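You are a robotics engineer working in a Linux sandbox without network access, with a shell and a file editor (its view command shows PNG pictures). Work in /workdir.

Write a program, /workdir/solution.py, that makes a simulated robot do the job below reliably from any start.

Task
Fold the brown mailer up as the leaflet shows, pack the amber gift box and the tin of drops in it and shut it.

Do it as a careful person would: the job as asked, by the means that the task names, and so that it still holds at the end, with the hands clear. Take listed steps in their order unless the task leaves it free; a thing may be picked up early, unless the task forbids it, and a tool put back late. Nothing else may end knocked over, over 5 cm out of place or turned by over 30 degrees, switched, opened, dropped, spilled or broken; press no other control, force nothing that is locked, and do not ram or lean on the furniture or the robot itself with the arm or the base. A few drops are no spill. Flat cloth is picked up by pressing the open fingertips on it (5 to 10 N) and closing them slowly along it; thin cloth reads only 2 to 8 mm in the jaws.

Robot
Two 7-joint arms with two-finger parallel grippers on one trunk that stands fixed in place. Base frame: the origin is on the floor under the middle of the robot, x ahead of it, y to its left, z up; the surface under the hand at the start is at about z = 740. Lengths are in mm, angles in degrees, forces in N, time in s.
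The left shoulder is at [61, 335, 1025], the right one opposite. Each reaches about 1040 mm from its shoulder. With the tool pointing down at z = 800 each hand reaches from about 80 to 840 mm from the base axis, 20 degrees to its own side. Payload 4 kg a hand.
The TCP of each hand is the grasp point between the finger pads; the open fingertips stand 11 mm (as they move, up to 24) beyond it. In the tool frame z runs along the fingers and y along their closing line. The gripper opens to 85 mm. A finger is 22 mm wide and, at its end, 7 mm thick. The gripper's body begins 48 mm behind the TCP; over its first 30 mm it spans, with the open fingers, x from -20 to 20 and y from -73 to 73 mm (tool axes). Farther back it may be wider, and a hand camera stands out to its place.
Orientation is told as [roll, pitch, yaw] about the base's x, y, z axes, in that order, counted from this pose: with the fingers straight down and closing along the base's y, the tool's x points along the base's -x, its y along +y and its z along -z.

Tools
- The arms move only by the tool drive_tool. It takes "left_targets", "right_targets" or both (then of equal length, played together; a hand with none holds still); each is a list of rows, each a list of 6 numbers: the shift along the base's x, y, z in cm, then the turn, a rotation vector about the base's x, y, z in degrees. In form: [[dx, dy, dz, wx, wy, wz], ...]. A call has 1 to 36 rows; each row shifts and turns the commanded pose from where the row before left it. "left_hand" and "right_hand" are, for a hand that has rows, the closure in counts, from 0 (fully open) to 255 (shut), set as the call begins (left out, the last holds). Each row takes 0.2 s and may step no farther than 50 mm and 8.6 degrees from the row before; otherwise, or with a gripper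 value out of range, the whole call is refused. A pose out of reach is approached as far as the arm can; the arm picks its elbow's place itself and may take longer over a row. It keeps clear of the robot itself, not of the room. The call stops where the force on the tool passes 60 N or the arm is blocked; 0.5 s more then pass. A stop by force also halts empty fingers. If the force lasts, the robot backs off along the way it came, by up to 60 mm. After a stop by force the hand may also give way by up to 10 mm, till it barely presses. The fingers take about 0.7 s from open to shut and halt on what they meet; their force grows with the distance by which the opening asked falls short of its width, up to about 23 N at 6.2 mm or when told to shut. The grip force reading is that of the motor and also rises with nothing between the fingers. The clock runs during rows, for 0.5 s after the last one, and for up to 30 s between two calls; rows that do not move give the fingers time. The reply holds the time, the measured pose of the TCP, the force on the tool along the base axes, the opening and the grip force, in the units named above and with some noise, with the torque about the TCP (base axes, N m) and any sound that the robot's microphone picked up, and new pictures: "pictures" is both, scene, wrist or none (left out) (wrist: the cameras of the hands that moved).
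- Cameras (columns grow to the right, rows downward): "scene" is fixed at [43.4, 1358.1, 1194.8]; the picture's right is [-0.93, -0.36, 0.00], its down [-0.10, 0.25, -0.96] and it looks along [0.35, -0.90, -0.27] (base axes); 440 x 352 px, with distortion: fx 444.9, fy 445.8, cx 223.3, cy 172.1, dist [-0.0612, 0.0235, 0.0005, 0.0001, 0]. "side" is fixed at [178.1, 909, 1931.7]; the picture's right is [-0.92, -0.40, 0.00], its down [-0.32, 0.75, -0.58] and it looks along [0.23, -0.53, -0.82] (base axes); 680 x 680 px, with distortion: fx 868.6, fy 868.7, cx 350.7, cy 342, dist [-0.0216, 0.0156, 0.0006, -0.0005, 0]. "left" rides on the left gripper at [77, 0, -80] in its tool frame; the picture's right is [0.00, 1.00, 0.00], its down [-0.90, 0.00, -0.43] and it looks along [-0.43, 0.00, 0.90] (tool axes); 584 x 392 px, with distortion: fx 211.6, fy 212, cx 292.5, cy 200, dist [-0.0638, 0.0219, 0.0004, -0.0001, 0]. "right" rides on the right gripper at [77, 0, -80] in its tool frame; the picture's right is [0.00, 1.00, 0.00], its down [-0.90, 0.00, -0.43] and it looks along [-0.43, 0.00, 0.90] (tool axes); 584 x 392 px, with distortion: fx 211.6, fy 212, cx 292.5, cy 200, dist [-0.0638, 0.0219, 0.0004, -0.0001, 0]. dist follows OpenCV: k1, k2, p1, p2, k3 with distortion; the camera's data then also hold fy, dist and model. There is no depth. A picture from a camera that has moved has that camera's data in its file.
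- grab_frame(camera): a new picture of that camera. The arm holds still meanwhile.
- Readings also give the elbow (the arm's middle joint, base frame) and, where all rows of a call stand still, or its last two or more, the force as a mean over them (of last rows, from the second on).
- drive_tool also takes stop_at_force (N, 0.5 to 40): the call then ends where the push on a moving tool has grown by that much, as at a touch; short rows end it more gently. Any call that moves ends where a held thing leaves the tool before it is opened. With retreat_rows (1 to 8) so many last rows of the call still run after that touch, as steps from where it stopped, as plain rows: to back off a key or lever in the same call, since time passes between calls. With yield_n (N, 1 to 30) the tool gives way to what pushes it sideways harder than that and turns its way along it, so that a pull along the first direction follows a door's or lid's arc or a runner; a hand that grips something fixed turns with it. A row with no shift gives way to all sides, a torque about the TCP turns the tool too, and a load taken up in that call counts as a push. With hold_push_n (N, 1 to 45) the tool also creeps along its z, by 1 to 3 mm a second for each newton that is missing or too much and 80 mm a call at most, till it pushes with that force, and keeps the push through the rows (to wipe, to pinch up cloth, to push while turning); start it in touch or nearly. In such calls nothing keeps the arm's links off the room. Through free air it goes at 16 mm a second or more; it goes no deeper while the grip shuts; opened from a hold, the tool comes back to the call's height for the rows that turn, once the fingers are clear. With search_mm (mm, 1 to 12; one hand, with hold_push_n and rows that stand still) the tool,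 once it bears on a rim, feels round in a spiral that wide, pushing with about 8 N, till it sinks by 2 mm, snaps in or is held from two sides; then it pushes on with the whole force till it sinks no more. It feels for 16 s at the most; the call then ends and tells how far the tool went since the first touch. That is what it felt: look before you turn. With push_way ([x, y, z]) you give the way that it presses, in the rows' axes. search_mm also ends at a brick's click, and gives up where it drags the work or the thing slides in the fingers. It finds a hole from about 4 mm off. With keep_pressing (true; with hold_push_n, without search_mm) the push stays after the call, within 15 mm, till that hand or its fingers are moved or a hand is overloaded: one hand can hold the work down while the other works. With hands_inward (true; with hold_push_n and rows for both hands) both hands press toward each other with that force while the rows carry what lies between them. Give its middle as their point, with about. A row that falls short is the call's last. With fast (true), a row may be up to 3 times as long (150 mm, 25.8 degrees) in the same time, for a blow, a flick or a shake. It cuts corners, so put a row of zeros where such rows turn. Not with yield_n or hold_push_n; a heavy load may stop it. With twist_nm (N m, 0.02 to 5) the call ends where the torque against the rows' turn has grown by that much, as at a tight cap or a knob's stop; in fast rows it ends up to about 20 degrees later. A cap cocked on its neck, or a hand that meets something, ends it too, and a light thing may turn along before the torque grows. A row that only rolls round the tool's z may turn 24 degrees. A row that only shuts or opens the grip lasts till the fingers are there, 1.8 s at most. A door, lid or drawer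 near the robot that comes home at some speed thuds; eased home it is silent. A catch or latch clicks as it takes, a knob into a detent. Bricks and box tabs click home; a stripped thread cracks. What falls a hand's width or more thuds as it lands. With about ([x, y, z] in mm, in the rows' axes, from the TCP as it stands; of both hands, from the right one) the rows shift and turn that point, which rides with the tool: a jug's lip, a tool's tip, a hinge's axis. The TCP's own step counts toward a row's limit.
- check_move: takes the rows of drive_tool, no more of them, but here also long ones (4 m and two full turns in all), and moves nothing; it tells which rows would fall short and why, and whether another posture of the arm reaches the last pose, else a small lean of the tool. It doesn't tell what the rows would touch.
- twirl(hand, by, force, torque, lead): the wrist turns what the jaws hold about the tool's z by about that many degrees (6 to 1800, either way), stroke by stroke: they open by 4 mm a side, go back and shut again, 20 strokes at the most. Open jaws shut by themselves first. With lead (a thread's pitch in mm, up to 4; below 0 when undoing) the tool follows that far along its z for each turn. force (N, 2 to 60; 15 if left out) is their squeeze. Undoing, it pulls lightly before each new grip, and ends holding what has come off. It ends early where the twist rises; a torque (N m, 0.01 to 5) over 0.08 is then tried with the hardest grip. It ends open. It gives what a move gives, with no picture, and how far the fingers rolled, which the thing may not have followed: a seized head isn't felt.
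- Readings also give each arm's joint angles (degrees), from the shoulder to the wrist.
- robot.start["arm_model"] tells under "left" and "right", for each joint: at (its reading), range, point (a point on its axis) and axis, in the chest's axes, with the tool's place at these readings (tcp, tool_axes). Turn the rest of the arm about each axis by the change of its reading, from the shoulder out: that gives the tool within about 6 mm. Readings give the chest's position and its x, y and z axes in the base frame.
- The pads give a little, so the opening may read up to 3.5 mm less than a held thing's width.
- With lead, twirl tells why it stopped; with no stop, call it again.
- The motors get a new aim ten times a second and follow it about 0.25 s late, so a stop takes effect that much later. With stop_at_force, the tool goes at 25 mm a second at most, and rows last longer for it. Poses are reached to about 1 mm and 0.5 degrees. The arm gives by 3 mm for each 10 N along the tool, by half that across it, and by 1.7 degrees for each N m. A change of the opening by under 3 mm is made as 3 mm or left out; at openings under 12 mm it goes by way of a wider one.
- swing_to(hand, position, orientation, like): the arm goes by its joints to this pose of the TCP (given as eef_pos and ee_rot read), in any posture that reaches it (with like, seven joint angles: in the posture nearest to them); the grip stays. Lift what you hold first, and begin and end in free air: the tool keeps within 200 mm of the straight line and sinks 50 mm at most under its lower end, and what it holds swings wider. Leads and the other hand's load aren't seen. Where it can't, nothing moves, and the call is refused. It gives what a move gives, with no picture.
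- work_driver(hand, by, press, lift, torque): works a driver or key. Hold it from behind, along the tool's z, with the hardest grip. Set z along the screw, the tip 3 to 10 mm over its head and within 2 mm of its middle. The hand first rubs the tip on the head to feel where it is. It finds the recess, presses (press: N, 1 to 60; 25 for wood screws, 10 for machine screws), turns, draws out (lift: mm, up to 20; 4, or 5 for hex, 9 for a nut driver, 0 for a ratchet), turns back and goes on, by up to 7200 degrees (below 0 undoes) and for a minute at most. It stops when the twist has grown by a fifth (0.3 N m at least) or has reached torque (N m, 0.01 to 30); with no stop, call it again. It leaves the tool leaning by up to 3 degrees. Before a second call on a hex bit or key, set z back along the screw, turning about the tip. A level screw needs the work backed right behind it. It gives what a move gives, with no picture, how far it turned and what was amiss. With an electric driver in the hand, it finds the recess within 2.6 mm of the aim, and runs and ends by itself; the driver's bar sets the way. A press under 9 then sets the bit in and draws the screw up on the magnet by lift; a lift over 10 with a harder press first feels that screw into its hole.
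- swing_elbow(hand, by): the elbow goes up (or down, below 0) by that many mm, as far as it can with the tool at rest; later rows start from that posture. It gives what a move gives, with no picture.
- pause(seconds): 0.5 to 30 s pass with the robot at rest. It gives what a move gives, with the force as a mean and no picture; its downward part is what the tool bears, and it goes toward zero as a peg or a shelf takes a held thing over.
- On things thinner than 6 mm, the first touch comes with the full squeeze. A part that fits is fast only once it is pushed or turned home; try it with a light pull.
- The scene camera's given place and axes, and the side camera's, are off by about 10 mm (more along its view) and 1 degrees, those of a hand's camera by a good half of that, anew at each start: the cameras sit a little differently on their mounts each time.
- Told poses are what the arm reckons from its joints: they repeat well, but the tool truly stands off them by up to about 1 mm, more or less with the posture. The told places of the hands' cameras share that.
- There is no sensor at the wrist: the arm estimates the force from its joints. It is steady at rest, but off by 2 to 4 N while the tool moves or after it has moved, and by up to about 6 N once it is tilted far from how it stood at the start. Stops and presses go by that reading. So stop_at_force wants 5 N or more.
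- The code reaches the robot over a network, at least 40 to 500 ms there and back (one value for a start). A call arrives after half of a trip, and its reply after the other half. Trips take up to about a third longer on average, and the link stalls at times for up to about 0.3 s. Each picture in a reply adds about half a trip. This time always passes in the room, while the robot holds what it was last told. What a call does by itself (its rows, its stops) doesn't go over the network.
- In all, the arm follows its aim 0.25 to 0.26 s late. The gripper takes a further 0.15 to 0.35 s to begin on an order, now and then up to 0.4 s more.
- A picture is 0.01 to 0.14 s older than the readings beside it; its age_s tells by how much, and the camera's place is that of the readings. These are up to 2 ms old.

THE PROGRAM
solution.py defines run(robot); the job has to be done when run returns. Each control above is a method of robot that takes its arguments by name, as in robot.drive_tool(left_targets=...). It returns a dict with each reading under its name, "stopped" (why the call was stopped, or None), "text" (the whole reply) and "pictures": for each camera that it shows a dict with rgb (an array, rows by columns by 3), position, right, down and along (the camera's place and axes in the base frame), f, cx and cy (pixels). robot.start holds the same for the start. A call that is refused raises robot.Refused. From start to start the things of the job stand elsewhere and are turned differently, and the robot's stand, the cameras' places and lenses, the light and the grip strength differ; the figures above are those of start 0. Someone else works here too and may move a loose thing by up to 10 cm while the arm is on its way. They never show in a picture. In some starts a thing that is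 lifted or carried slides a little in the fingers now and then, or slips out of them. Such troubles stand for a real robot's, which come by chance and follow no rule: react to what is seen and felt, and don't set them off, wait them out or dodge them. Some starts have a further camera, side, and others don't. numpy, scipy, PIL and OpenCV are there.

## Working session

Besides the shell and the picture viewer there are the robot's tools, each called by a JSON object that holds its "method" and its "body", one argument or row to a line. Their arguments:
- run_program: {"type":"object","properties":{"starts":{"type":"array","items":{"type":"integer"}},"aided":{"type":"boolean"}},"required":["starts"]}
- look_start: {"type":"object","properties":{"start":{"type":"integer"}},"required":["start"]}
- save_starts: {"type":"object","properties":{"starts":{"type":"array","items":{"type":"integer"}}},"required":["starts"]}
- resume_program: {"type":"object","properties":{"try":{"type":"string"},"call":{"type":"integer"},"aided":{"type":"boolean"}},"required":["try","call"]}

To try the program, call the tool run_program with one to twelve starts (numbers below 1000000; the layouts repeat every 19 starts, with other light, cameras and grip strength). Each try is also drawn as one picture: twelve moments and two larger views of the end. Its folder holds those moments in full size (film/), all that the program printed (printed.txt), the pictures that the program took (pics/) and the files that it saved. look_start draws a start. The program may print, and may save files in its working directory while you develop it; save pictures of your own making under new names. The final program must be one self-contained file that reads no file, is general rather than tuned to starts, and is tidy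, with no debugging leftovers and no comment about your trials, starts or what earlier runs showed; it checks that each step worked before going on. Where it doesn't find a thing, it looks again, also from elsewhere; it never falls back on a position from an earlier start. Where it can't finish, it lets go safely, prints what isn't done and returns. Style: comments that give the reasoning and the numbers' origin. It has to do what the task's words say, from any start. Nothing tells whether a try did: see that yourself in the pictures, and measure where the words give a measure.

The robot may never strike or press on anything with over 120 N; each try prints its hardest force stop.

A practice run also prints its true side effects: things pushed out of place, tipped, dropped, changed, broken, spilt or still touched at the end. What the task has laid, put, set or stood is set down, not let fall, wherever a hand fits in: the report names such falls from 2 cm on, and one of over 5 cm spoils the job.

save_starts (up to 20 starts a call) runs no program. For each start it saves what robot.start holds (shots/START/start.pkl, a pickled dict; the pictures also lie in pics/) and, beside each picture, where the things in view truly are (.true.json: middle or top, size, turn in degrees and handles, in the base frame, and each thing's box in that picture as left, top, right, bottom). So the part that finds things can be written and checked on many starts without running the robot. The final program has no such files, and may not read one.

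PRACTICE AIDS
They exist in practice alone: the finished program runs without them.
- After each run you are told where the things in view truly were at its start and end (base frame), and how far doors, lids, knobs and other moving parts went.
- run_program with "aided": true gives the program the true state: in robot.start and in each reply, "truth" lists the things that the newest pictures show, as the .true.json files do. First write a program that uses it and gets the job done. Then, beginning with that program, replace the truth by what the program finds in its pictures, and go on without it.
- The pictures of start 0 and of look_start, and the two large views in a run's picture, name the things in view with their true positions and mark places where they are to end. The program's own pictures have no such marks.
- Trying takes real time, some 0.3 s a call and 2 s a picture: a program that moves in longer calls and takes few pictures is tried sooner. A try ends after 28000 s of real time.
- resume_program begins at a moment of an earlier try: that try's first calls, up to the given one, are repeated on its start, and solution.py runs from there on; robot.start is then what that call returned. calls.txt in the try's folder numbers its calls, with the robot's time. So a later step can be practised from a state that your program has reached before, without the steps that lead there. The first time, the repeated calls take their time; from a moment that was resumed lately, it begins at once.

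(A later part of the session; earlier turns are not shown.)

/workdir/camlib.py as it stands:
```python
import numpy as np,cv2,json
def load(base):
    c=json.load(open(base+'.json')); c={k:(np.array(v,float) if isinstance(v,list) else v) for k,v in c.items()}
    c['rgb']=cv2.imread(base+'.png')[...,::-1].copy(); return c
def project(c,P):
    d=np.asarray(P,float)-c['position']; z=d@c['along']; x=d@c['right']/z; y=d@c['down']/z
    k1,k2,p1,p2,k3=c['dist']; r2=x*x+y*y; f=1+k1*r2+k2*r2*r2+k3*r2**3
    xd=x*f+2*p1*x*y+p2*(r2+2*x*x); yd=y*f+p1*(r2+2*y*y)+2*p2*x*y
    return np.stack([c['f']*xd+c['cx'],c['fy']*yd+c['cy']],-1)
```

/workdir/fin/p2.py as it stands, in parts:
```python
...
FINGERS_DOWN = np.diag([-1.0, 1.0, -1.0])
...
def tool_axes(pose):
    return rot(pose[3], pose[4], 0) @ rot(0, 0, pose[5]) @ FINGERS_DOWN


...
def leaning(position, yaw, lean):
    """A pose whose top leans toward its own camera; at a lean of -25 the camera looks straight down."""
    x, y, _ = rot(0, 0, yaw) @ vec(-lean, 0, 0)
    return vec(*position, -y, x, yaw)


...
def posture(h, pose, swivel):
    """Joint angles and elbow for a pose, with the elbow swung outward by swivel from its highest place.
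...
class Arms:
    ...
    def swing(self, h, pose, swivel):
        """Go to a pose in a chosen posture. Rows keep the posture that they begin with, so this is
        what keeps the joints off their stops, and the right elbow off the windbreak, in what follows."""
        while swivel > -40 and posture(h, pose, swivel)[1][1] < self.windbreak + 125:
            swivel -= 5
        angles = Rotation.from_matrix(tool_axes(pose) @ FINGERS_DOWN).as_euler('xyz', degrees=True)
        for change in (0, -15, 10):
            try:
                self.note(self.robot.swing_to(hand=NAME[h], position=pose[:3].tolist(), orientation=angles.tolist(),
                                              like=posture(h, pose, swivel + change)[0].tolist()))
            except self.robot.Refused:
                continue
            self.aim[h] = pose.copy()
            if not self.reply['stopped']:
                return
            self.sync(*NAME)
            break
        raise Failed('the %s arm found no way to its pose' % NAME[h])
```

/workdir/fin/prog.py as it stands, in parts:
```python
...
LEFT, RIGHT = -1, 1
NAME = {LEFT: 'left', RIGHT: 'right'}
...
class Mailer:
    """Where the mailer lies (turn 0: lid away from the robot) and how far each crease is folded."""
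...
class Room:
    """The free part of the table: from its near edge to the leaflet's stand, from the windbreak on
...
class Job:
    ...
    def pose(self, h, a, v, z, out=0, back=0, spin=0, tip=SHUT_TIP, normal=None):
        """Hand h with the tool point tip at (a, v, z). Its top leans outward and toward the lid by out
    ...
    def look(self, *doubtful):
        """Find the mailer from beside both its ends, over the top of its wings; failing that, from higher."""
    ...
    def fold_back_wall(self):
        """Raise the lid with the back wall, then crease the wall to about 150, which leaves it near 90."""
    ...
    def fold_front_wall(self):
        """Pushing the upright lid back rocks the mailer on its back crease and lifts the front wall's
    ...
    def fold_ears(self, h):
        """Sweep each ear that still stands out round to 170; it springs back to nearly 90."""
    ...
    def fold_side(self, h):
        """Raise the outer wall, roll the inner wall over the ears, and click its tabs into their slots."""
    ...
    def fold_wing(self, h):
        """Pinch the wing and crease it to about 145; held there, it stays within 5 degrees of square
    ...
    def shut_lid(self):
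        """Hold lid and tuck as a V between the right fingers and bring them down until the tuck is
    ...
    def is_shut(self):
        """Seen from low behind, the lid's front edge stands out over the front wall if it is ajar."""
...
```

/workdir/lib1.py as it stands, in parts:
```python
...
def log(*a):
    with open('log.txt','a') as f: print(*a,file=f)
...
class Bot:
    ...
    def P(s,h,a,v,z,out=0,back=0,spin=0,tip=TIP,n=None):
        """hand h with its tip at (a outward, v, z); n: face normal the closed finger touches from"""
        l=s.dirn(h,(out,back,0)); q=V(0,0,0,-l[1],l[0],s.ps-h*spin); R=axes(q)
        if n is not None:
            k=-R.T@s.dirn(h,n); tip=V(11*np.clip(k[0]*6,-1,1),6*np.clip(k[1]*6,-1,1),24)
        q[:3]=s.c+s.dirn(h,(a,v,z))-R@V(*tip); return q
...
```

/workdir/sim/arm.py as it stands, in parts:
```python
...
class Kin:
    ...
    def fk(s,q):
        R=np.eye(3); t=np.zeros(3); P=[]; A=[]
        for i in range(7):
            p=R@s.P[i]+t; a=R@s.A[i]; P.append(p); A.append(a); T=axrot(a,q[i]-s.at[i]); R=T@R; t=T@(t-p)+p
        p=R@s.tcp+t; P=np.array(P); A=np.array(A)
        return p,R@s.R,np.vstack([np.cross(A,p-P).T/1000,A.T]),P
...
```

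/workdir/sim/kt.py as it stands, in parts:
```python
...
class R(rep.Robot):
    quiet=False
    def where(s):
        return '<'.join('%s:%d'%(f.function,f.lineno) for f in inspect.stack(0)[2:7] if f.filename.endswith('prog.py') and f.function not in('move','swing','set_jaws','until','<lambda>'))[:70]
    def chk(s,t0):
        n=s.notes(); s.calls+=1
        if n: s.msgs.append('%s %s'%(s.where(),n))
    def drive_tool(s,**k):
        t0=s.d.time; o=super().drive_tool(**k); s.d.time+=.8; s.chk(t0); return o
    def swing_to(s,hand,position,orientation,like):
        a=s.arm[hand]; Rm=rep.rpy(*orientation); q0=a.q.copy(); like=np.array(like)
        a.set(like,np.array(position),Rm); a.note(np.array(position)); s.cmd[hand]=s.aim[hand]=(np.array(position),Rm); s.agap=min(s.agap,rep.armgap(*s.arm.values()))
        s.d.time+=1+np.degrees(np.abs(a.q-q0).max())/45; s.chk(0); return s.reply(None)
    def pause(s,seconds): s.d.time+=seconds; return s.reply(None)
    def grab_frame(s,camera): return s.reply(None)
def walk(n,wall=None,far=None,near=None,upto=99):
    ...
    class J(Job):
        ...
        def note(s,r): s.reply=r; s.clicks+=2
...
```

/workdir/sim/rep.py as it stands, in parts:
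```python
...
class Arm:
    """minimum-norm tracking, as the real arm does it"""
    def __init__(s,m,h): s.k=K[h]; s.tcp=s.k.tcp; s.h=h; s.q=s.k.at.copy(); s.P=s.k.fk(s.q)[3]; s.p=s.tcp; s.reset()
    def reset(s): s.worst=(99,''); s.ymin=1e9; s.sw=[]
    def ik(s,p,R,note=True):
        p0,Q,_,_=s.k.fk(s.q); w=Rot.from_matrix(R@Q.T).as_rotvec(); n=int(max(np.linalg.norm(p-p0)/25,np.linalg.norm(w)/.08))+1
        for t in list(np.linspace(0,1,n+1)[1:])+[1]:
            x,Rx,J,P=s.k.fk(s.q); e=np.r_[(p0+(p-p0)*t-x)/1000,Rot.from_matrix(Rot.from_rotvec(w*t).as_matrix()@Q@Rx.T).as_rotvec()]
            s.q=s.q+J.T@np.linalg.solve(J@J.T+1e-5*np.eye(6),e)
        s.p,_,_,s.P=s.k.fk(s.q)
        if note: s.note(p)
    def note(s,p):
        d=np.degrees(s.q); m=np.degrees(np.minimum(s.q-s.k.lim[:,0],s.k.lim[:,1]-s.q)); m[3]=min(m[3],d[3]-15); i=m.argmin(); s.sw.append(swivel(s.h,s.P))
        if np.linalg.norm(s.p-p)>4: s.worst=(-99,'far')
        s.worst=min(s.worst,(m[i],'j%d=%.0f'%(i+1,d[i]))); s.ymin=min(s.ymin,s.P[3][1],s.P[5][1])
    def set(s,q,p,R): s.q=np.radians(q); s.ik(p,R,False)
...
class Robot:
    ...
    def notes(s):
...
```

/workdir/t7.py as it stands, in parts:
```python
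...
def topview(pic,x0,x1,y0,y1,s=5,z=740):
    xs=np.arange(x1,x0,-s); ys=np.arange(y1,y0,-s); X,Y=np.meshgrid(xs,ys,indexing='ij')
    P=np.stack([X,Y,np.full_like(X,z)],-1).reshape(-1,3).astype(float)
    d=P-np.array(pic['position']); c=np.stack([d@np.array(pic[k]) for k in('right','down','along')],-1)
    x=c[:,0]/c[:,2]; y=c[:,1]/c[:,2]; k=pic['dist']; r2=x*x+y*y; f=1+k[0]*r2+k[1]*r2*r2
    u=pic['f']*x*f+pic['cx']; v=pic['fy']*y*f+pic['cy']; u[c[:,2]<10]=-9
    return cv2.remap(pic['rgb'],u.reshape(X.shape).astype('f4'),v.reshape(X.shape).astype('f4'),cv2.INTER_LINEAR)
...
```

```bash
cd /workdir/runs; ls 023_start6; python3 - <<'EOF'
import glob,ast,numpy as np
for f in sorted(glob.glob('/workdir/runs/0[12]*/jl.txt')):
    rows=[l.strip().split('|') for l in open(f) if '|' in l]
    out=[]
    for r in rows:
        for k,(j,e,p,o) in zip('LR',(r[1:5],r[5:9])):
            q=np.array(ast.literal_eval(j)); lim=np.array([175,126,175,145,175,117,175])
            if (lim-np.abs(q)).min()<8: out.append((r[0],k,j,p,o))
    print(f,len(rows),len(out))
    if '023_start6' in f or '023_start24' in f:
        for o in out[:14]: print('   ',*o)
EOF
cat 023_start6/log.txt | cut -c1-150 | head -50
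```

```text
calls.txt
film
film.png
jl.txt
log.txt
pics
printed.txt
solution.py
/workdir/runs/018_start5/jl.txt 102 14
/workdir/runs/019_start5/jl.txt 31 0
/workdir/runs/020_start5/jl.txt 21 6
/workdir/runs/021_start5/jl.txt 78 1
/workdir/runs/022_start5/jl.txt 12 5
/workdir/runs/023_start24/jl.txt 121 6
    44.0 L [-26, 88, -71, 59, 27, 56, 172] [694, 128, 768] [-50, 0, 0]
    45.3 L [-23, 90, -74, 59, 31, 54, 168] [694, 88, 762] [-50, 0, 0]
    161.1 R [-43, 48, -56, 98, 11, 50, 171] [515, -251, 891] [30, 0, 0]
    189.8 L [-52, 45, -56, 103, 8, 51, 169] [476, 302, 891] [-30, 5, 8]
    270.8 R [-57, 66, -65, 104, 26, 46, 169] [479, -297, 814] [38, 1, -1]
    272.1 R [-57, 66, -65, 104, 26, 46, 169] [479, -297, 815] [38, 1, -1]
/workdir/runs/023_start5/jl.txt 112 3
/workdir/runs/023_start6/jl.txt 111 8
    29.8 L [-24, 90, -72, 54, 27, 60, 174] [703, 128, 762] [-50, 0, -1]
    30.9 L [-21, 89, -71, 55, 27, 56, 171] [702, 86, 762] [-50, 0, -1]
    36.0 L [-21, 86, -72, 56, 26, 58, 169] [700, 85, 799] [-50, 0, -1]
    37.0 L [-21, 86, -72, 57, 26, 57, 169] [700, 84, 799] [-50, 0, -1]
    38.8 L [-21, 86, -72, 57, 26, 57, 169] [700, 83, 799] [-50, 0, -1]
    39.7 L [-21, 86, -72, 57, 26, 57, 169] [700, 84, 799] [-50, 0, -1]
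    41.5 L [-21, 86, -72, 57, 26, 57, 169] [700, 84, 799] [-50, 0, -1]
    155.1 L [-53, 45, -57, 105, 8, 50, 170] [469, 303, 891] [-30, 5, 8]
/workdir/runs/024_start24/jl.txt 107 31
/workdir/runs/025_start24/jl.txt 10 0
/workdir/runs/026_start24/jl.txt 10 0
/workdir/runs/027_start24/jl.txt 16 0
/workdir/runs/028_start24/jl.txt 81 0
/workdir/runs/029_start24/jl.txt 53 0
home [4] 502,87,741 -111.0 t0  | L 1,2,-1 R -1,-1,0  
drag [10] 417,4,742 -91.0 t0  | L 1,1,-1 R -0,1,0  
lift [20] 417,4,741 -91.0 t0  | L 0,2,0 R -6,-6,30  
rel [21] 417,4,741 -91.0 t0  | L -1,2,-1 R -6,-6,30  
lift [25] 417,4,741 -91.0 t0 B=24 lid=23 Lw=13 | L 4,3,-1 R -6,-6,30  
rel [27] 417,4,741 -91.0 t0 B=4 lid=6 Lw=1 | L 0,1,-1 R -6,-6,30  
B80 [34] 418,4,741 -93.0 t0 B=66 lid=20 tuck=2 | L 2,2,-2 R -4,-5,29  
B160 [48] 418,4,741 -93.0 t0 B=141 lid=8 RFe=1 LBe=-6 RBe=-6 | L 12,4,23 R -4,-2,34  
B held [55] 417,4,741 -93.0 t0 B=150 LBe=-36 RBe=-36 | L 7,4,12 R -4,-2,34  
B rest [62] 417,4,741 -93.0 t0 B=89 LBe=-15 RBe=-15 | L 1,1,-1 R -1,-0,0  
drag [69] 488,0,741 -91.0 t0  | L 2,1,-2 R -0,1,-0  
seesaw [82] 500,0,765 -91.0 t18 B=68 lid=6 tuck=1 LBe=-9 RBe=-8 | L 1,2,-3 R -0,-1,1  
held [91] 502,1,741 -91.0 t0 F=19 LBe=-11 RBe=-11 | L -1,2,-2 R -8,-10,35  
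F156 [95] 505,1,741 -91.0 t0 F=144 LFe=-17 RFe=-17 | L -6,6,14 R -4,-7,33  
F held [101] 505,1,741 -91.0 t0 LFe=-21 RFe=-21 | L -5,6,13 R -3,-7,33  
F rest [104] 504,1,741 -91.0 t0 F=84 LFe=-8 RFe=-8 | L 2,2,-2 R -1,-0,1  
ear172 [119] 504,1,741 -91.0 t0 B=75 LBe=170 | L 2,3,-1 R -7,-6,30  
ear rest [121] 504,1,741 -91.0 t0 LBe=86 | L 2,2,-1 R -7,-6,30  
ear172 [126] 504,1,741 -91.0 t0 F=78 LFe=171 | L 0,2,-1 R -7,-6,30  
ear rest [128] 504,1,741 -91.0 t0 LFe=87 | L 1,1,-1 R -6,-6,30  
   STOP stopped in row 4 (right hand): the arm was blocked (upper arm on something outside); the commanded pose is now the measured one
   STOP stopped in row 2 (right hand): the arm was blocked (upper arm on something outside); the commanded pose is now the measured one
   STOP stopped in row 2 (right hand): the arm was blocked (upper arm on something outside); the commanded pose is now the measured one
ear172 [143] 505,0,741 -91.0 t0  | L 2,0,0 R -1,0,-1  
   STOP stopped in row 7 (right hand): the arm was blocked (upper arm on something outside); the commanded pose is now the measured one
ear rest [146] 505,0,741 -91.0 t0  | L -1,2,0 R -1,-0,1  
ear172 [151] 547,18,741 -79.0 t0 F=84 RFe=-6 | L 2,4,-2 R 1,-0,0  
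ear rest [152] 549,16,741 -78.0 t0  | L 1,2,-2 R 0,-0,0  
pinched 2.9 [165] 549,16,742 -78.0 t0 F=82 | L 1,2,-2 R -1,-2,1  
under [168] 553,16,762 -78.0 t18 RBe=-9 Lo=1 | L 2,2,-2 R 0,-1,0  
down [169] 552,15,742 -78.0 t0 RBe=-11 Lo=8 Lt=5 Li=4 | L 2,3,-1 R -1,-2,12  
O88 [171] 552,15,742 -78.0 t0 Lo=82 Lt=8 Li=7 | L 0,3,-1 R -1,-2,13  
upright [172] 551,15,742 -78.0 t0 F=88 LFe=89 LBe=88 Lo=83 | L -0,2,-2 R -1,-2,11  
B97 [177] 550,15,742 -78.0 t0 B=92 lid=9 Li=1 | L 3,2,1 R -0,-2,10  
O88 [181] 552,14,742 -79.0 t0 B=72 Lt=6 Li=6 Lw=8 | L 2,4,-1 R -0,-2,11  
I0 [184] 552,14,742 -78.0 t0 Lo=87 | L -0,2,-1 R -1,-2,11  
I25 [185] 552,14,742 -78.0 t0 LBe=91 Lo=90 Lt=12 Li=10 | L 1,5,-1 R -0,-3,11  
I50 [186] 552,14,742 -78.0 t0 lid=6 LBe=94 Lt=28 Li=14 | L -0,2,0 R 0,-3,11  
I75 [187] 552,14,741 -78.0 t0 LBe=97 Lt=49 Li=21 | L -0,2,3 R 0,-2,10  
I90 [188] 552,14,741 -78.0 t0 LBe=96 Lt=40 Li=52 | L -1,2,4 R 0,-3,10  
I110 [189] 552,14,741 -78.0 t0 LBe=92 Lt=24 Li=86 | L -2,1,9 R 0,-2,10  
I125 [191] 552,14,741 -78.0 t0 LBe=89 Lt=17 Li=99 | L -2,4,19 R 0,-2,10  
w30 48.6 [192] 552,14,741 -78.0 t0 Lt=15 Li=105 | L 0,-4,25 R 0,-2,10  
w18 45.1 [194] 552,14,741 -78.0 t0 B=74 Lt=17 Li=106 | L 0,-9,27 R 1,-2,9  
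w9 28.2 [196] 552,14,741 -78.0 t0 Lt=19 Li=108 | L -5,-2,40 R 1,-2,9  
open [199] 553,13,741 -79.0 t0 F=85 B=76 Lo=89 Lt=27 Li=98 | L 2,0,2 R -1,-1,-0  
free [200] 551,19,741 -78.0 t0 LFe=87 LBe=86 Lo=51 Lt=22 Li=63 | L 1,3,-3 R -0,-0,-0  
   STOP stopped in row 5 (right hand): the arm was blocked (upper arm on something outside); the commanded pose is now the measured one
pinched 2.9 [212] 550,20,742 -78.0 t0  | L 0,2,-2 R -0,-1,-1  
   STOP stopped in row 4 (right hand): the arm was blocked (upper arm on something outside); the commanded pose is now the measured one
```

```bash
cd /workdir/runs; python3 - <<'EOF'
import glob,ast,numpy as np
for f in ['018_start5','020_start5','022_start5','024_start24']:
    rows=[l.strip().split('|') for l in open(f+'/jl.txt') if '|' in l]
    print(f); last={}
    for i,r in enumerate(rows):
        for k,(j,e,p,o) in zip('LR',(r[1:5],r[5:9])):
            q=np.array(ast.literal_eval(j)); lim=np.array([175,126,175,145,175,117,175])
            if (lim-np.abs(q)).min()<4 and last.get(k)!=j[:14]: print('  ',r[0],k,j,p,o)
            last[k]=j[:14]
    print([l[:110] for l in open(f+'/log.txt') if 'FAR' in l][:3])
EOF
cat ../st4_ok.py ../st5.py | head -120
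```

```text
018_start5
   27.4 L [-25, 86, -66, 58, 21, 56, 174] [696, 128, 769] [-49, 0, 0]
   75.5 L [68, 43, -2, 132, 104, 37, -172] [354, 40, 770] [0, 37, -179]
   143.4 R [56, 27, -4, 145, -60, -34, -86] [365, -96, 844] [-37, -6, 92]
   144.5 R [45, 30, -20, 145, -65, -43, -83] [365, -94, 842] [-38, -6, 92]
   146.4 R [45, 30, -19, 145, -65, -43, -83] [365, -94, 842] [-38, -6, 92]
   147.5 R [36, 34, -33, 145, -67, -52, -81] [366, -94, 841] [-39, -6, 92]
["   FAR left hand out of reach, approached as far as the arm can: row 8 (row 8: the arm would meet the robot's ", '   FAR right hand out of reach, approached as far as the arm can: row 6 (row 6: joint 4 at its end (1 is at th', '   FAR right hand out of reach, approached as far as the arm can: row 1 (row 1: joint 4 at its end (1 is at th']
020_start5
   106.6 L [-15, 79, -99, 18, 56, 104, 175] [730, 245, 947] [-38, 0, -8]
   109.2 L [-13, 81, -115, 15, 72, 106, 175] [733, 240, 946] [-38, 0, -8]
   112.7 L [4, 82, -117, 2, 66, 98, 176] [749, 50, 941] [-50, 0, -9]
   115.7 L [4, 82, -119, 1, 69, 98, 176] [752, 60, 938] [-50, 0, -8]
   120.4 L [4, 82, -117, 2, 66, 98, 175] [749, 49, 940] [-50, 0, -8]
['   FAR left hand out of reach, approached as far as the arm can: row 7 (row 7: joint 7 at its end (1 is at the', '   FAR left hand out of reach, approached as far as the arm can: row 1 (row 1: joint 7 at its end (1 is at the', '   FAR left hand out of reach, approached as far as the arm can: row 8 (row 8: joint 4, 7 at its end (1 is at ']
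022_start5
[]
024_start24
   319.5 R [16, 71, -26, 1, 23, 115, 162] [686, -129, 957] [0, 8, 0]
   321.6 R [14, 78, -12, 13, 1, 118, 162] [608, -134, 848] [3, 30, 2]
   322.7 R [13, 79, -13, 15, 0, 117, 163] [592, -135, 825] [4, 33, 3]
   359.4 R [12, 80, -25, 15, 11, 117, 160] [592, -135, 829] [4, 33, 2]
   361.4 R [12, 80, -24, 15, 11, 118, 160] [592, -135, 830] [4, 33, 2]
   364.3 L [72, 63, 29, 28, -2, 118, -139] [358, -128, 966] [3, 34, -94]
   375.8 R [12, 79, -25, 14, 10, 118, 160] [599, -132, 839] [4, 32, 2]
   377.3 R [13, 78, -14, 14, 1, 118, 162] [599, -130, 840] [4, 32, 2]
   379.6 R [14, 78, -14, 15, 1, 117, 162] [598, -126, 841] [4, 31, 3]
   417.2 R [-29, 106, -100, 75, 24, 57, 173] [576, -18, 938] [88, 0, 11]
   459.2 R [-2, 85, -127, 30, 90, 117, 176] [652, -140, 921] [28, 4, 32]
   460.2 R [-3, 86, -127, 33, 89, 118, 176] [642, -137, 919] [28, 3, 35]
   461.3 R [-4, 88, -127, 38, 88, 117, 175] [634, -134, 907] [28, 2, 38]
   463.2 R [-5, 90, -125, 41, 88, 115, 175] [633, -133, 877] [28, 2, 38]
   468.9 R [-4, 86, -127, 37, 88, 118, 175] [633, -134, 921] [28, 2, 38]
['   FAR right hand out of reach, approached as far as the arm can: row 1 (row 1: joint 4 at its end (1 is at th', '   FAR right hand out of reach, approached as far as the arm can: row 2 (row 2: joint 4, 6 at its end (1 is at', '   FAR right hand out of reach, approached as far as the arm can: row 4 (row 4: joint 6 at its end (1 is at th']
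def lidpt(a,r,d,lam): return V(a,66.7-r*sin(lam)-d*cos(lam),68.8+r*cos(lam)-d*sin(lam))
def back_off(b,h,d):
    b.go({h:[shift(b.cmd[h],-d*axes(b.cmd[h])[:,2])]}); b.sync(h)
def hold_front(b,g,out=38,sw=35):
    """pinch the front wall near hand g's end, leaning outward"""
    q=turned(b.P(g,60,-66.7,49,out,0,90),b.c+b.dirn(1,(0,-66.7,1.5)),b.dirn(1,(3,0,0))); ax=axes(q)[:,2]
    b.go({g:[V(*b.P(g,200,-66,230)[:3],*b.cmd[g][3:])]},{g:counts(30)},fast=True); swing(b,g,shift(q,-90*ax),sw)
    b.go({g:[shift(q,-40*ax),q]},step=25); b.go({g:[q]*3},{g:255}); b.go({g:[up(q,-5)]}); b.show('front held %.1f'%b.last[NAME[g]+'_grip_width'])
def free_front(b,g):
    b.go({g:[up(b.cmd[g],5)]*3},{g:counts(25)}); back_off(b,g,90)
def wing(b,h,out=45,top=156,hold=8,spin=90,sw=20):
    o=b.c+b.dirn(h,lidpt(97,0,0,0))
    q=b.P(h,*lidpt(97+27,72,0,0),out,0,spin); G=lambda t,s=0:turned(shift(q,-s*axes(q)[:,2]),o,(0,0,-h*t))
    b.go({h:[V(*b.P(h,230,0,230)[:3],*b.cmd[h][3:])]},{h:counts(50)},fast=True); swing(b,h,G(0,90),sw)
    b.go({h:[G(0)]}); b.go({h:[G(0)]*3},{h:255}); b.show('wing pinched %.1f'%b.last[NAME[h]+'_grip_width'])
    for a,c in((0,90),(90,140),(140,top)): b.go({h:[G(t) for t in span(a,c)]}); b.show('w%d'%c)
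    b.snap('wing',az=180-h*30); wait(b,hold); b.show('wing held')
    b.go({h:[G(t) for t in span(top,90)]}); b.go({h:[G(90)]*2+[G(90,70)]},{h:counts(22)}); b.show('wing rest')
def close(b,h=1,a=15,pitch=88,lam=-12,sw=45,TG=120,W=42,LA=70,keep=24):
    g=-h; U=b.dirn(1,(1,0,0)); o=b.c+b.dirn(h,lidpt(0,0,0,0)); k=b.c+b.dirn(h,lidpt(0,130,0,0))
    def G(T,la,d=32): return turned(turned(b.P(h,*lidpt(60,130+d,0,0),0,0,90),k,U*T),o,U*la)
    b.go({h:[up(b.cmd[h],60)]},{h:counts(75)}); swing(b,h,G(0,2,100),sw)
    b.go({h:[G(0,2)]}); b.go({h:[G(0,2)]*4},{h:255}); b.show('tuck pinched %.1f'%b.last[NAME[h]+'_grip_width'])
    n=12; b.go({h:[G((pitch-lam)*i/n,2+(lam-2)*i/n) for i in range(1,n+1)]}); b.show('pitched'); b.snap('pitched',az=250); wait(b,5)
    b.go({h:[G(85,-8),G(70,-4),G(55,0)]}); b.go({h:[G(55,0)]*2+[G(55,0,85)]},{h:counts(30)}); b.show('tuck rest')
    def S(T,w,la=0,d=42,tilt=0):
        """front finger on the tuck, d from its crease"""
        p=lidpt(a,130+d*cos(T)+1.5*sin(T),d*sin(T)-1.5*cos(T),0); q=b.P(h,*p,0,0,90,tip=(0,0,tipz(w)))
        q=shift(q,b.dirn(h,(0,w/2+np.interp(T,[80,110],[5,0]),0)))
        return turned(turned(q,b.c+b.dirn(h,p),-U*tilt),o,U*la)
    b.go({h:[up(S(45,60),35)]},{h:counts(60)})
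    b.go({h:[S(T,60,np.interp(T,[45,85,120],[0,3,-2])) for T in span(30,120,15)]}); b.show('T105')
    b.go({h:[S(TG,W)]*3},{h:counts(W)}); b.show('V %.1f'%b.last[NAME[h]+'_grip_width']); b.snap('V',az=250)
    C=lambda la:up(S(TG,W,la,tilt=np.interp(la,[0,LA],[0,25])),-3)
    free_front(b,g); b.go({g:[b.P(g,220,-20,190,25,0,60)]}); b.show('free')
    for a0,a1 in((0,25),(25,50),(50,LA)):
        b.go({h:[C(x) for x in span(a0,a1,6)]}); b.show('lid%d'%a1)
    b.snap('lid72',az=250)
    Q=lambda la,dz=0:up(b.P(g,*lidpt(25,62,-1.5,la),20,15,150,n=(0,0,1)),dz)
    b.go({g:[Q(LA,70),Q(LA,10)]},{g:255}); b.go({g:[Q(LA+1)]}); b.show('on lid')
    q=b.cmd[h]; b.go({h:[q,shift(q,-20*axes(q)[:,2]),shift(q,-45*axes(q)[:,2]+b.dirn(h,(0,-12,0))),shift(q,-90*axes(q)[:,2]+b.dirn(h,(0,-20,0)))]},{h:counts(W+10)},step=10); b.show('let go'); b.snap('let go',az=250)
    b.go({g:[Q(x) for x in span(LA+1,90,3)]}); b.show('lid90')
    b.go({g:[Q(90,-6)]},pictures='both'); b.show('pressed')
    b.go({h:[b.P(h,150,-80,170,20,-15,60)]},{h:255},fast=True)
    press(b,h,40,-48,20,-20,40,z=71,force=20,high=60); wait(b,3); b.show('pressed front')
    b.go({g:[up(b.cmd[g],60)],h:[up(b.cmd[h],60)]},step=10,pictures='both'); b.show('released'); b.snap('end',az=220)
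def lid_work(b):
    b.locate(); hold_front(b,1); wing(b,-1); free_front(b,1)
    b.go({1:[V(*b.P(1,230,-40,230)[:3],*b.cmd[1][3:])]},fast=True); b.locate(); hold_front(b,-1); wing(b,1); close(b)
def grasp(h,p,yaw,lean=12):
    """pose that holds a thing at p between pads, the hand leaning toward its camera"""
    l=rotv([0,0,yaw])@V(-lean,0,0); return V(*p,-l[1],l[0],yaw)
def pack(b,h,name,w,a,v,near):
    b.go({h:[V(*b.P(h,270,-60,200)[:3],*b.cmd[h][3:])]},{h:0},fast=True)
    swing(b,h,grasp(h,b.P(h,270,-60,200)[:3],-h*60),30)
    b.go({h:[grasp(h,V(*near,940),-h*60)]},pictures='wrist'); t=b.t[name]; log(t)
    spin=(-h*t['yaw']+10)%180-10 if h<0 else 60
    p=V(*t['centre'][:2],740+7+tipz(w)); q=grasp(h,p,-h*spin)
    b.go({h:[up(q,90)]}); b.go({h:[up(q,30),q]},step=30); b.go({h:[q]*4},{h:counts(w-4)}); b.show('gripped %.1f %.1f'%(b.last[NAME[h]+'_grip_width'],b.last[NAME[h]+'_grip_force']))
    D=lambda a,v,z:grasp(h,b.c+b.dirn(h,(a,v,3+7+tipz(w)+z)),b.ps)
    b.go({h:[up(q,120),D(200,-90,120),D(a,-40,120),D(a,v,90),D(a,v,8)]}); b.go({h:[D(a,v,-1)]},step=5); b.show('placed')
    b.go({h:[b.cmd[h]]*3},{h:counts(w+9)}); b.go({h:[D(a,v,90),D(a,-40,130),D(230,-60,170)]},pictures='both'); b.show('packed')
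```

```bash
cd /workdir; python3 - <<'EOF'
import re
s=open('sim/rep.py').read()
old="""            s.q=s.q+J.T@np.linalg.solve(J@J.T+1e-5*np.eye(6),e)
"""
new="""            free=np.ones(7,bool); dq=np.zeros(7); lo,hi=s.k.lim.T
            for _ in range(3):
                Jf=J[:,free]; dq[free]=Jf.T@np.linalg.solve(Jf@Jf.T+(1e-5 if free.all() else 1e-4)*np.eye(6),e-J[:,~free]@dq[~free])
                bad=free&((s.q+dq<lo)|(s.q+dq>hi))
                if not bad.any(): break
                dq[bad]=(np.clip(s.q+dq,lo,hi)-s.q)[bad]; free&=~bad
                if free.sum()<4: break
            s.q=np.clip(s.q+dq*min(1,.35/max(1e-9,np.abs(dq).max())),lo,hi)
"""
assert old in s; s=s.replace(old,new)
s=s.replace("""        s.p,_,_,s.P=s.k.fk(s.q)
        if note: s.note(p)""","""        s.p,Rx,_,s.P=s.k.fk(s.q); s.rerr=np.degrees(np.linalg.norm(Rot.from_matrix(R@Rx.T).as_rotvec()))
        if note: s.note(p)""")
s=s.replace("if np.linalg.norm(s.p-p)>4: s.worst=(-99,'far')","if np.linalg.norm(s.p-p)>4 or s.rerr>2: s.worst=min(s.worst,(-99-np.linalg.norm(s.p-p),'FAR%.0f/%.0f j%d'%(np.linalg.norm(s.p-p),s.rerr,i+1)))")
s=s.replace("s.p=s.tcp; s.reset()","s.p=s.tcp; s.rerr=0; s.reset()").replace("list(np.linspace(0,1,n+1)[1:])+[1]:","list(np.linspace(0,1,n+1)[1:])+[1,1]:")
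open('sim/rep.py','w').write(s)
s=open('fin/p2.py').read()
old=s[s.index("        while swivel > -40 and posture"):s.index("        angles = Rotation.from_matrix(tool_axes(pose) @ FINGERS_DOWN)")]
new="""        while swivel > -30:
            joints, elbow = posture(h, pose, swivel)
            # A higher elbow takes the last joint away from its stop at 175.
            if elbow[1] > self.windbreak + 125 and not 165 < joints[6] % 360 < 240:
                break
            swivel -= 5
"""
s=s.replace(old,new); open('fin/p2.py','w').write(s)
EOF
cat > sim/ks.py <<'EOF'
"""per-stage feasibility"""
from kt import *
import collections
def rig(x,y,turn,wall):
    r,j,_,_=walk(5,wall,900,200,0); j.mailer=Mailer(x,y,turn); j.room=P.Room(); j.arms.windbreak=wall; j.lane=y
    for h in NAME:
        q=leaning((x,y-h*200,1000),-h*20,0); j.arms.swing(h,q,10)
    r.msgs=[]; return r,j
def wings(j,h): j.mailer.fold['wing',h]=0; j.fold_wing(h)
ST={'back':lambda j:j.fold_back_wall(),'front':lambda j:j.fold_front_wall(),'earL':lambda j:j.fold_ears(LEFT),'earR':lambda j:j.fold_ears(RIGHT),
 'sideL':lambda j:j.fold_side(LEFT),'sideR':lambda j:(j.latched.add(LEFT),j.fold_side(RIGHT)),'wingL':lambda j:wings(j,LEFT),'wingR':lambda j:wings(j,RIGHT),
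 'shut':lambda j:(j.shut_lid(),j.is_shut())}
def ev(st,x,y,turn,wall,look=False):
    r,j=rig(x,y,turn,wall); ST[st](j)
    if look: j.look()
    return r.msgs
def code(msgs):
    t=' '.join(msgs); o=''
    f=[int(v) for v in re.findall(r'FAR(\d+)',t)]; w=[int(v) for v in re.findall(r'wall (-?\d+)',t)]; a=[int(v) for v in re.findall(r'arms (-?\d+)',t)]
    if f: o+='F%d'%min(99,max(f))
    js=set(re.findall(r'([lr]) j(\d)=',t)); o+=''.join(a_+b for a_,b in sorted(js))
    if w: o+='w%d'%min(w)
    if a: o+='a%d'%min(a)
    if 'inward' in t: o+='i'
    return o or '.'
if __name__=='__main__':
    if sys.argv[1]=='map':
        wall=int(sys.argv[2]); turn=int(sys.argv[3])
        for st in sys.argv[4:] or ST:
            print(st)
            for x in {'back':(370,410,440),'wingL':(490,525,560),'wingR':(490,525,560),'shut':(490,525,560)}.get(st,(470,500,530)):
                print('  ',x,*['%d:%-13s'%(y,code(ev(st,x,y,turn,wall))) for y in(-40,0,50,100,150,190)])
    else:
        for m in ev(sys.argv[1],*map(int,sys.argv[2:6]),look=True): print(m)
EOF
cd sim; time python3 ks.py map -545 0
```

```text
back
   370 -40:l7w52i        0:l7i           50:l7i           100:l4l7i         150:l4l7i         190:l4i          
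   410 -40:l7w77i        0:l7i           50:l7i           100:l7i           150:i             190:i            
   440 -40:l7i           0:l7i           50:l7i           100:l7i           150:i             190:l4i          
front
   470 -40:F7i           0:F18           50:F9l4          100:F52l4         150:F92l4a-9      190:F99l4a-20    
   500 -40:r4i           0:F8i           50:l4            100:F38           150:F75a6         190:F99l4a-5     
   530 -40:i             0:F4i           50:l4            100:F22l4         150:F55           190:F75r4a12     
earL
   470 -40:l7            0:l7            50:l7            100:l7            150:l7            190:l6l7i        
   500 -40:l7            0:l7            50:l7            100:l7            150:l7            190:l6l7i        
   530 -40:.             0:l7            50:l7            100:l7            150:l7            190:F7l7i        
earR
   470 -40:r7w35i        0:r7w75i        50:r7i           100:r7w-2         150:w24           190:l7w36i       
   500 -40:r7w35i        0:r7w75i        50:r7i           100:r7w11         150:r7w36         190:l7w47i       
   530 -40:r7w35i        0:r7w75i        50:r7i           100:r7w25         150:r7w49         190:l7w46i       
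sideL
   470 -40:.             0:.             50:i             100:i             150:i             190:l7i          
   500 -40:.             0:.             50:i             100:i             150:i             190:l4l7i        
   530 -40:.             0:.             50:l7i           100:l4i           150:F8i           190:F21l4i       
sideR
   470 -40:w4i           0:r7w44i        50:.             100:.             150:.             190:.            
   500 -40:r7w4i         0:r7w44i        50:.             100:.             150:.             190:.            
   530 -40:r7w4i         0:r7w44i        50:.             100:.             150:.             190:.            
wingL
   490 -40:l6            0:l6            50:.             100:l4            150:l4            190:F8l4         
   525 -40:.             0:.             50:.             100:.             150:.             190:l4           
   560 -40:.             0:.             50:.             100:.             150:.             190:.            
wingR
   490 -40:F99w81        0:r5i           50:r6w16         100:r6            150:F8r4          190:F99          
   525 -40:r5w81i        0:r5i           50:r6w43         100:r6            150:F23           190:F99r4r6a-34  
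   560 -40:r5w81i        0:r5i           50:r6w74         100:F8r4          150:F99           190:F99a-76      
shut
   490 -40:r6w57         0:w75           50:.             100:.             150:F49r4         190:F38r4r6      
   525 -40:w38           0:w67           50:.             100:F23r4w56      150:F37r4r6       190:F99r4r6      
   560 -40:w35           0:r4w65         50:F16r4w3       100:F34r4r6       150:F99r4r6       190:F99r4r6      
real	0m37.765s
user	0m37.631s
sys	0m0.233s
```

```bash
cd /workdir/sim; grep -n '|' ../runs/023_start6/jl.txt | awk -F'|' '$1+0>0{split($1,a,":"); if (a[2]>128 && a[2]<150) print a[2],$6,$7,$8}' | head -8; cat > /tmp/q.py <<'EOF'
import sys; sys.path.insert(0,'/workdir/sim')
from ks import *
def tab(j,h,name,q):
    print('%-14s'%name,*['%d:%4.0f/%3.0f/%4.0f'%(s,posture(h,q,s)[0][6]%360,posture(h,q,s)[0][5],posture(h,q,s)[1][1]) for s in(-20,0,15,30,45,60)])
r,j=rig(430,60,0,-545)
for sp in(0,20): 
  tab(j,LEFT,'under %d'%sp,j.pose(LEFT,125,285,20,50,0,sp)); tab(j,LEFT,'lid80',j.pose(LEFT,66,110,210,50,0,sp)); tab(j,LEFT,'lid140',j.pose(LEFT,66,-100,140,18,0,sp)); tab(j,LEFT,'wall',j.pose(LEFT,40,20,30,10,12,sp))
r,j=rig(500,60,0,-545)
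for sp in(0,20,40):
  tab(j,RIGHT,'be0 %d'%sp,j.pose(RIGHT,210,110,80,52,12,sp)); tab(j,RIGHT,'be90',j.pose(RIGHT,105,30,30,48,-3,sp)); tab(j,RIGHT,'be170',j.pose(RIGHT,60,60,20,40,-10,sp))
  tab(j,RIGHT,'fe0',j.pose(RIGHT,210,-110,80,15,0,sp)); tab(j,RIGHT,'fe90',j.pose(RIGHT,105,-20,25,28,2,sp)); tab(j,RIGHT,'fe170',j.pose(RIGHT,60,-60,20,15,3,sp))
EOF
python3 /tmp/q.py
```

```text
128.3 [5, 52, -34, 97, 24, 31, 133] [387, -306, 1289] [499, -34, 766]
129.2 [3, 46, -38, 95, 21, 40, 134] [359, -322, 1321] [499, -34, 829]
131.7 [-38, 43, -54, 103, 10, 45, 167] [279, -508, 1337] [500, -216, 892]
137.2 [-38, 43, -57, 103, 14, 46, 163] [278, -508, 1338] [498, -211, 899]
138.2 [-38, 43, -57, 103, 14, 46, 163] [278, -508, 1338] [498, -211, 899]
139.9 [-38, 43, -57, 103, 14, 46, 163] [278, -508, 1338] [498, -210, 899]
141.2 [-37, 45, -57, 100, 14, 47, 163] [288, -514, 1327] [513, -212, 898]
142.9 [-36, 45, -56, 99, 12, 47, 163] [294, -507, 1327] [520, -205, 898]
under 0        -20: 217/ 84/ 347 0: 212/ 75/ 399 15: 206/ 70/ 439 30: 200/ 66/ 476 45: 192/ 65/ 507 60: 183/ 65/ 531
lid80          -20: 224/ 83/ 270 0: 216/ 69/ 359 15: 207/ 59/ 427 30: 194/ 52/ 490 45: 179/ 48/ 546 60: 162/ 48/ 589
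lid140         -20: 204/ 50/ 201 0: 181/ 37/ 304 15: 156/ 33/ 376 30: 129/ 34/ 440 45: 108/ 42/ 490 60:  94/ 52/ 524
wall           -20: 190/ 58/ 145 0: 172/ 49/ 231 15: 155/ 47/ 294 30: 138/ 50/ 353 45: 124/ 56/ 402 60: 114/ 65/ 438
under 20       -20: 197/ 84/ 347 0: 192/ 75/ 399 15: 186/ 70/ 439 30: 180/ 66/ 476 45: 172/ 65/ 507 60: 163/ 65/ 531
lid80          -20: 204/ 83/ 270 0: 196/ 69/ 359 15: 187/ 59/ 427 30: 174/ 52/ 490 45: 159/ 48/ 546 60: 142/ 48/ 589
lid140         -20: 184/ 50/ 201 0: 161/ 37/ 304 15: 136/ 33/ 376 30: 109/ 34/ 440 45:  88/ 42/ 490 60:  74/ 52/ 524
wall           -20: 170/ 58/ 145 0: 152/ 49/ 231 15: 135/ 47/ 294 30: 118/ 50/ 353 45: 104/ 56/ 402 60:  94/ 65/ 438
be0 0          -20: 217/ 91/-314 0: 210/ 80/-381 15: 203/ 74/-432 30: 194/ 69/-480 45: 184/ 67/-521 60: 174/ 67/-552
be90           -20: 245/ 66/-209 0: 243/ 49/-304 15: 237/ 36/-377 30: 222/ 25/-444 45: 190/ 18/-502 60: 150/ 21/-547
be170          -20: 242/ 53/-158 0: 243/ 35/-250 15: 238/ 22/-319 30: 214/ 10/-384 45: 132/ 10/-440 60: 107/ 22/-483
fe0            -20: 212/ 44/-183 0: 188/ 31/-285 15: 159/ 28/-359 30: 130/ 31/-427 45: 110/ 41/-483 60:  99/ 53/-524
fe90           -20: 220/ 51/-157 0: 207/ 36/-249 15: 187/ 27/-319 30: 156/ 24/-383 45: 129/ 29/-437 60: 113/ 40/-479
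fe170          -20: 191/ 45/-104 0: 170/ 33/-184 15: 146/ 30/-244 30: 122/ 34/-298 45: 105/ 42/-344 60:  95/ 53/-377
be0 20         -20: 197/ 91/-314 0: 190/ 80/-381 15: 183/ 74/-432 30: 174/ 69/-480 45: 164/ 67/-521 60: 154/ 67/-552
be90           -20: 225/ 66/-209 0: 223/ 49/-304 15: 217/ 36/-377 30: 202/ 25/-444 45: 170/ 18/-502 60: 130/ 21/-547
be170          -20: 222/ 53/-158 0: 223/ 35/-250 15: 218/ 22/-319 30: 194/ 10/-384 45: 112/ 10/-440 60:  87/ 22/-483
fe0            -20: 192/ 44/-183 0: 168/ 31/-285 15: 139/ 28/-359 30: 110/ 31/-427 45:  90/ 41/-483 60:  79/ 53/-524
fe90           -20: 200/ 51/-157 0: 187/ 36/-249 15: 167/ 27/-319 30: 136/ 24/-383 45: 109/ 29/-437 60:  93/ 40/-479
fe170          -20: 171/ 45/-104 0: 150/ 33/-184 15: 126/ 30/-244 30: 102/ 34/-298 45:  85/ 42/-344 60:  75/ 53/-377
be0 40         -20: 177/ 91/-314 0: 170/ 80/-381 15: 163/ 74/-432 30: 154/ 69/-480 45: 144/ 67/-521 60: 134/ 67/-552
be90           -20: 205/ 66/-209 0: 203/ 49/-304 15: 197/ 36/-377 30: 182/ 25/-444 45: 150/ 18/-502 60: 110/ 21/-547
be170          -20: 202/ 53/-158 0: 203/ 35/-250 15: 198/ 22/-319 30: 174/ 10/-384 45:  92/ 10/-440 60:  67/ 22/-483
fe0            -20: 172/ 44/-183 0: 148/ 31/-285 15: 119/ 28/-359 30:  90/ 31/-427 45:  70/ 41/-483 60:  59/ 53/-524
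fe90           -20: 180/ 51/-157 0: 167/ 36/-249 15: 147/ 27/-319 30: 116/ 24/-383 45:  89/ 29/-437 60:  73/ 40/-479
fe170          -20: 151/ 45/-104 0: 130/ 33/-184 15: 106/ 30/-244 30:  82/ 34/-298 45:  65/ 42/-344 60:  55/ 53/-377
```

```bash
cd /workdir; python3 - <<'EOF'
s=open('fin/p2.py').read()
old=s[s.index("        while swivel > -30:"):s.index("        angles = Rotation.from_matrix(tool_axes(pose) @ FINGERS_DOWN)")]
s=s.replace(old,""); open('fin/p2.py','w').write(s)
s=open('sim/kt.py').read()
s=s.replace("""        n=s.notes(); s.calls+=1
""","""        if s.verbose:
            t=['%s sw%4.0f..%4.0f %-14s y%4.0f'%(h[0],a.sw[0],a.sw[-1],a.worst[1] if a.worst[0]<25 else '',a.ymin) for h,a in s.arm.items() if a.sw]
            if t: print('%-36s'%s.where()[:36],' | '.join(t),'gap%d'%s.agap if s.agap<40 else '')
        n=s.notes(); s.calls+=1
""").replace("quiet=False","verbose=False")
open('sim/kt.py','w').write(s)
s=open('sim/ks.py').read()
s=s.replace("r,j=rig(x,y,turn,wall); ST","r,j=rig(x,y,turn,wall); r.verbose=look; ST").replace("for m in ev(sys.argv[1],*map(int,sys.argv[2:6]),look=True): print(m)","for st in sys.argv[4:]: print('==',st); ev(st,*map(int,sys.argv[1:4]),-525,look=True)")
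open('sim/ks.py','w').write(s)
EOF
cd sim; python3 ks.py 430 50 0 back;  python3 ks.py 510 50 0 front wingL wingR shut
```

```text
== back
hold_down:601<lift_lid:951<fold_back l sw  14..  23                y 188 | r sw  12..  20                y-313 
hold_down:602<lift_lid:951<fold_back r sw  20..  20                y-200 
lift_lid:955<fold_back_wall:979      l sw  23..  23                y 188 
lift_lid:956<fold_back_wall:979      l sw  23..  23                y 188 
lift_lid:957<fold_back_wall:979      l sw  22..  22                y 184 
lift_lid:958<fold_back_wall:979      l sw  22..  21                y 183 
lift_lid:959<fold_back_wall:979      l sw  22..  18                y 183 
travel:593<fold_back_wall:980        l sw  20..  22                y 270 
fold_back_wall:981                   l sw  36..  36 j7=-166        y 506 
fold_back_wall:982                   l sw  37..  38 j7=-166        y 416 
fold_back_wall:983                   l sw  38..  38 j7=-165        y 372 
fold_back_wall:984                   l sw  38..  37 j7=-171        y 372 
rise:528<fold_back_wall:986          r sw  20..  20                y-215 
hold_down:601<fold_back_wall:987     r sw  20..  22                y-385 
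hold_down:602<fold_back_wall:987     r sw  22..  22                y-373 
fold_back_wall:988                   l sw  37..  -3 j7=-175        y 220 
fold_back_wall:991                   l sw -12.. -26 j7=-175        y 111 
fold_back_wall:993                   l sw -27.. -32 j7=-175        y 114 
rise:528<fold_back_wall:995          r sw  23..  23                y-387 
look:657                             l sw -32.. -42 j7=-175        y 125 | r sw  23..  16 j7=150         y-400 
== front
fold_front_wall:1017                 l sw   9..   8                y 170 | r sw  12..  12                y-340 
fold_front_wall:1019                 r sw  36..  36                y-431 
fold_front_wall:1020                 l sw  42..  42 j4=141         y 118 
fold_front_wall:1022                 r sw  28..  45 j4=124         y-388 
fold_front_wall:1023                 l sw  44..  45 j4=144         y 118 
fold_front_wall:1024                 r sw  44..  12                y-312 
hold_down:601<fold_front_wall:1025   r sw  18..  47                y-345 
hold_down:602<fold_front_wall:1025   r sw  46..  46                y-333 
fold_front_wall:1033                 l sw  44..  42 j4=139         y 131 
fold_front_wall:1035                 l sw  42..  32 j4=131         y 183 
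rise:528<fold_front_wall:1036        r sw  47..  48                y-344 
look:657                             l sw  36..  49 j4=124         y 183 | r sw  49..  36                y-378 
== wingL
travel:593<hold_front:1161<fold_wing r sw   9..   9                y-311 
hold_front:1162<fold_wing:1198       r sw  36..  36                y-471 
hold_front:1163<fold_wing:1198       r sw  36..  36                y-458 
hold_front:1165<fold_wing:1198       r sw  36..  36                y-418 
travel:593<fold_wing:1199            l sw  10..  10                y 280 
fold_wing:1200                       l sw  21..  21                y 474 
fold_wing:1201                       l sw  22..  23                y 410 
fold_wing:1203                       l sw  22..  52 j4=133         y -56 
fold_wing:1203                       l sw  52..  52 j6=-110        y -93 
fold_wing:1205                       l sw  52..  53 j6=-108        y -86 
fold_wing:1206                       l sw  51..  49 j4=132         y 147 
free_front:1168<fold_wing:1208       r sw  36..  36                y-418 
free_front:1169<fold_wing:1208       r sw  36..  36                y-471 
look:657                             l sw  50.. 140 FAR308/2 j6    y 158 | r sw  34..  35                y-468 
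== wingR
travel:593<hold_front:1161<fold_wing l sw   8..   8                y 250 
hold_front:1162<fold_wing:1198       l sw  36..  36                y 371 
hold_front:1163<fold_wing:1198       l sw  36..  37 j4=121         y 316 
hold_front:1165<fold_wing:1198       l sw  37..  37 j4=121         y 316 
travel:593<fold_wing:1199            r sw  10..  10                y-316 
fold_wing:1200                       r sw  21..  21                y-441 
fold_wing:1201                       r sw  22..  23                y-431 
fold_wing:1203                       r sw  23..  48 j6=-104        y-484 
fold_wing:1203                       r sw  48..  48 j6=-112        y-133 
fold_wing:1205                       r sw  48..  46 j6=-110        y-297 
fold_wing:1206                       r sw  45..  44                y-300 
free_front:1168<fold_wing:1208       l sw  37..  37 j4=121         y 316 
free_front:1169<fold_wing:1208       l sw  37..  36 j4=120         y 343 
look:657                             l sw  34..  33                y 250 | r sw  45.. 127 FAR312/3 j6    y-400 
== shut
travel:593<hold_front:1161<shut_lid: l sw   8..   8                y 250 
hold_front:1162<shut_lid:1248        l sw  36..  36                y 371 
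hold_front:1163<shut_lid:1248        l sw  36..  37 j4=121         y 316 
hold_front:1165<shut_lid:1248        l sw  37..  37 j4=121         y 316 
travel:593<crease_tuck:1220<shut_lid r sw  11..  11                y-291 
crease_tuck:1221<shut_lid:1250       r sw  46..  46 j6=100         y-249 
crease_tuck:1222<shut_lid:1250       r sw  45..  45 j6=95          y-266 
crease_tuck:1224<shut_lid:1250       r sw  41..  17 j6=100         y-287 
crease_tuck:1226<shut_lid:1250       r sw  19..  19 j4=122         y-220 
crease_tuck:1227<shut_lid:1250       r sw  19..  18                y-232 
shut_lid:1254                        r sw  19..  45 j6=102         y-267 
shut_lid:1255                        r sw  44..  44 j6=96          y-229 
shut_lid:1256                        r sw  43..  43                y-227 
free_front:1168<shut_lid:1257        l sw  37..  37 j4=121         y 316 
free_front:1169<shut_lid:1257        l sw  37..  36 j4=120         y 343 
shut_lid:1258                        l sw  35..  35                y 378 
shut_lid:1259                        r sw  40..  17                y-243 
shut_lid:1260                        l sw  33..  19                y 185 
shut_lid:1261                        l sw  19..  19                y 185 
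shut_lid:1264                        r sw  17..  17                y-147 
shut_lid:1269                        l sw  19..  19                y 185 
shut_lid:1270                        r sw  14..  30 j4=125         y-444 
shut_lid:1273                        l sw  19..  19                y 185 
is_shut:1280                         l sw  13..   8                y 160 
rise:528<is_shut:1282                l sw   8..   7                y 160 
look:657                             l sw  10..  26                y 173 | r sw  36..  47                y-444 
```

```bash
cd /workdir; python3 - <<'EOF'
import sys,pickle,cv2,numpy as np
from t7 import topview
out=[]
for i in (0,6,8):
    st=pickle.load(open(f'shots/{i}/start.pkl','rb'))
    a=cv2.resize(st['pictures']['scene']['rgb'],(440,352)); b=topview(st['pictures']['right'],100,980,-900,200,2.5)
    for y in(-500,-550,-600): cv2.line(b,(int((200-y)/2.5),0),(int((200-y)/2.5),20),(255,0,0),1)
    out.append(np.vstack([a,b]))
cv2.imwrite('view/a.png',np.hstack(out)[...,::-1])
EOF
grep -n swing runs/029_start24/calls.txt | head; sed -n 168,180p runs/029_start24/calls.txt | cut -c1-100
```

```text
1:1 14.4 s swing_to
2:2 16.5 s swing_to
43:43 102.3 s swing_to
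55:55 134.3 s swing_to
56:56 136.3 s swing_to
68:68 162.4 s swing_to
69:69 164.7 s swing_to
82:82 196.6 s swing_to
84:84 205.0 s swing_to
95:95 233.2 s swing_to
168 372.1 s drive_tool
169 374.6 s drive_tool
170 378.6 s swing_to
171 380.1 s drive_tool
172 382.0 s drive_tool
173 382.9 s drive_tool
174 384.4 s drive_tool
175 389.9 s swing_to
176 391.0 s drive_tool
177 393.1 s drive_tool
178 398.6 s drive_tool
179 402.1 s drive_tool
180 403.6 s drive_tool
```

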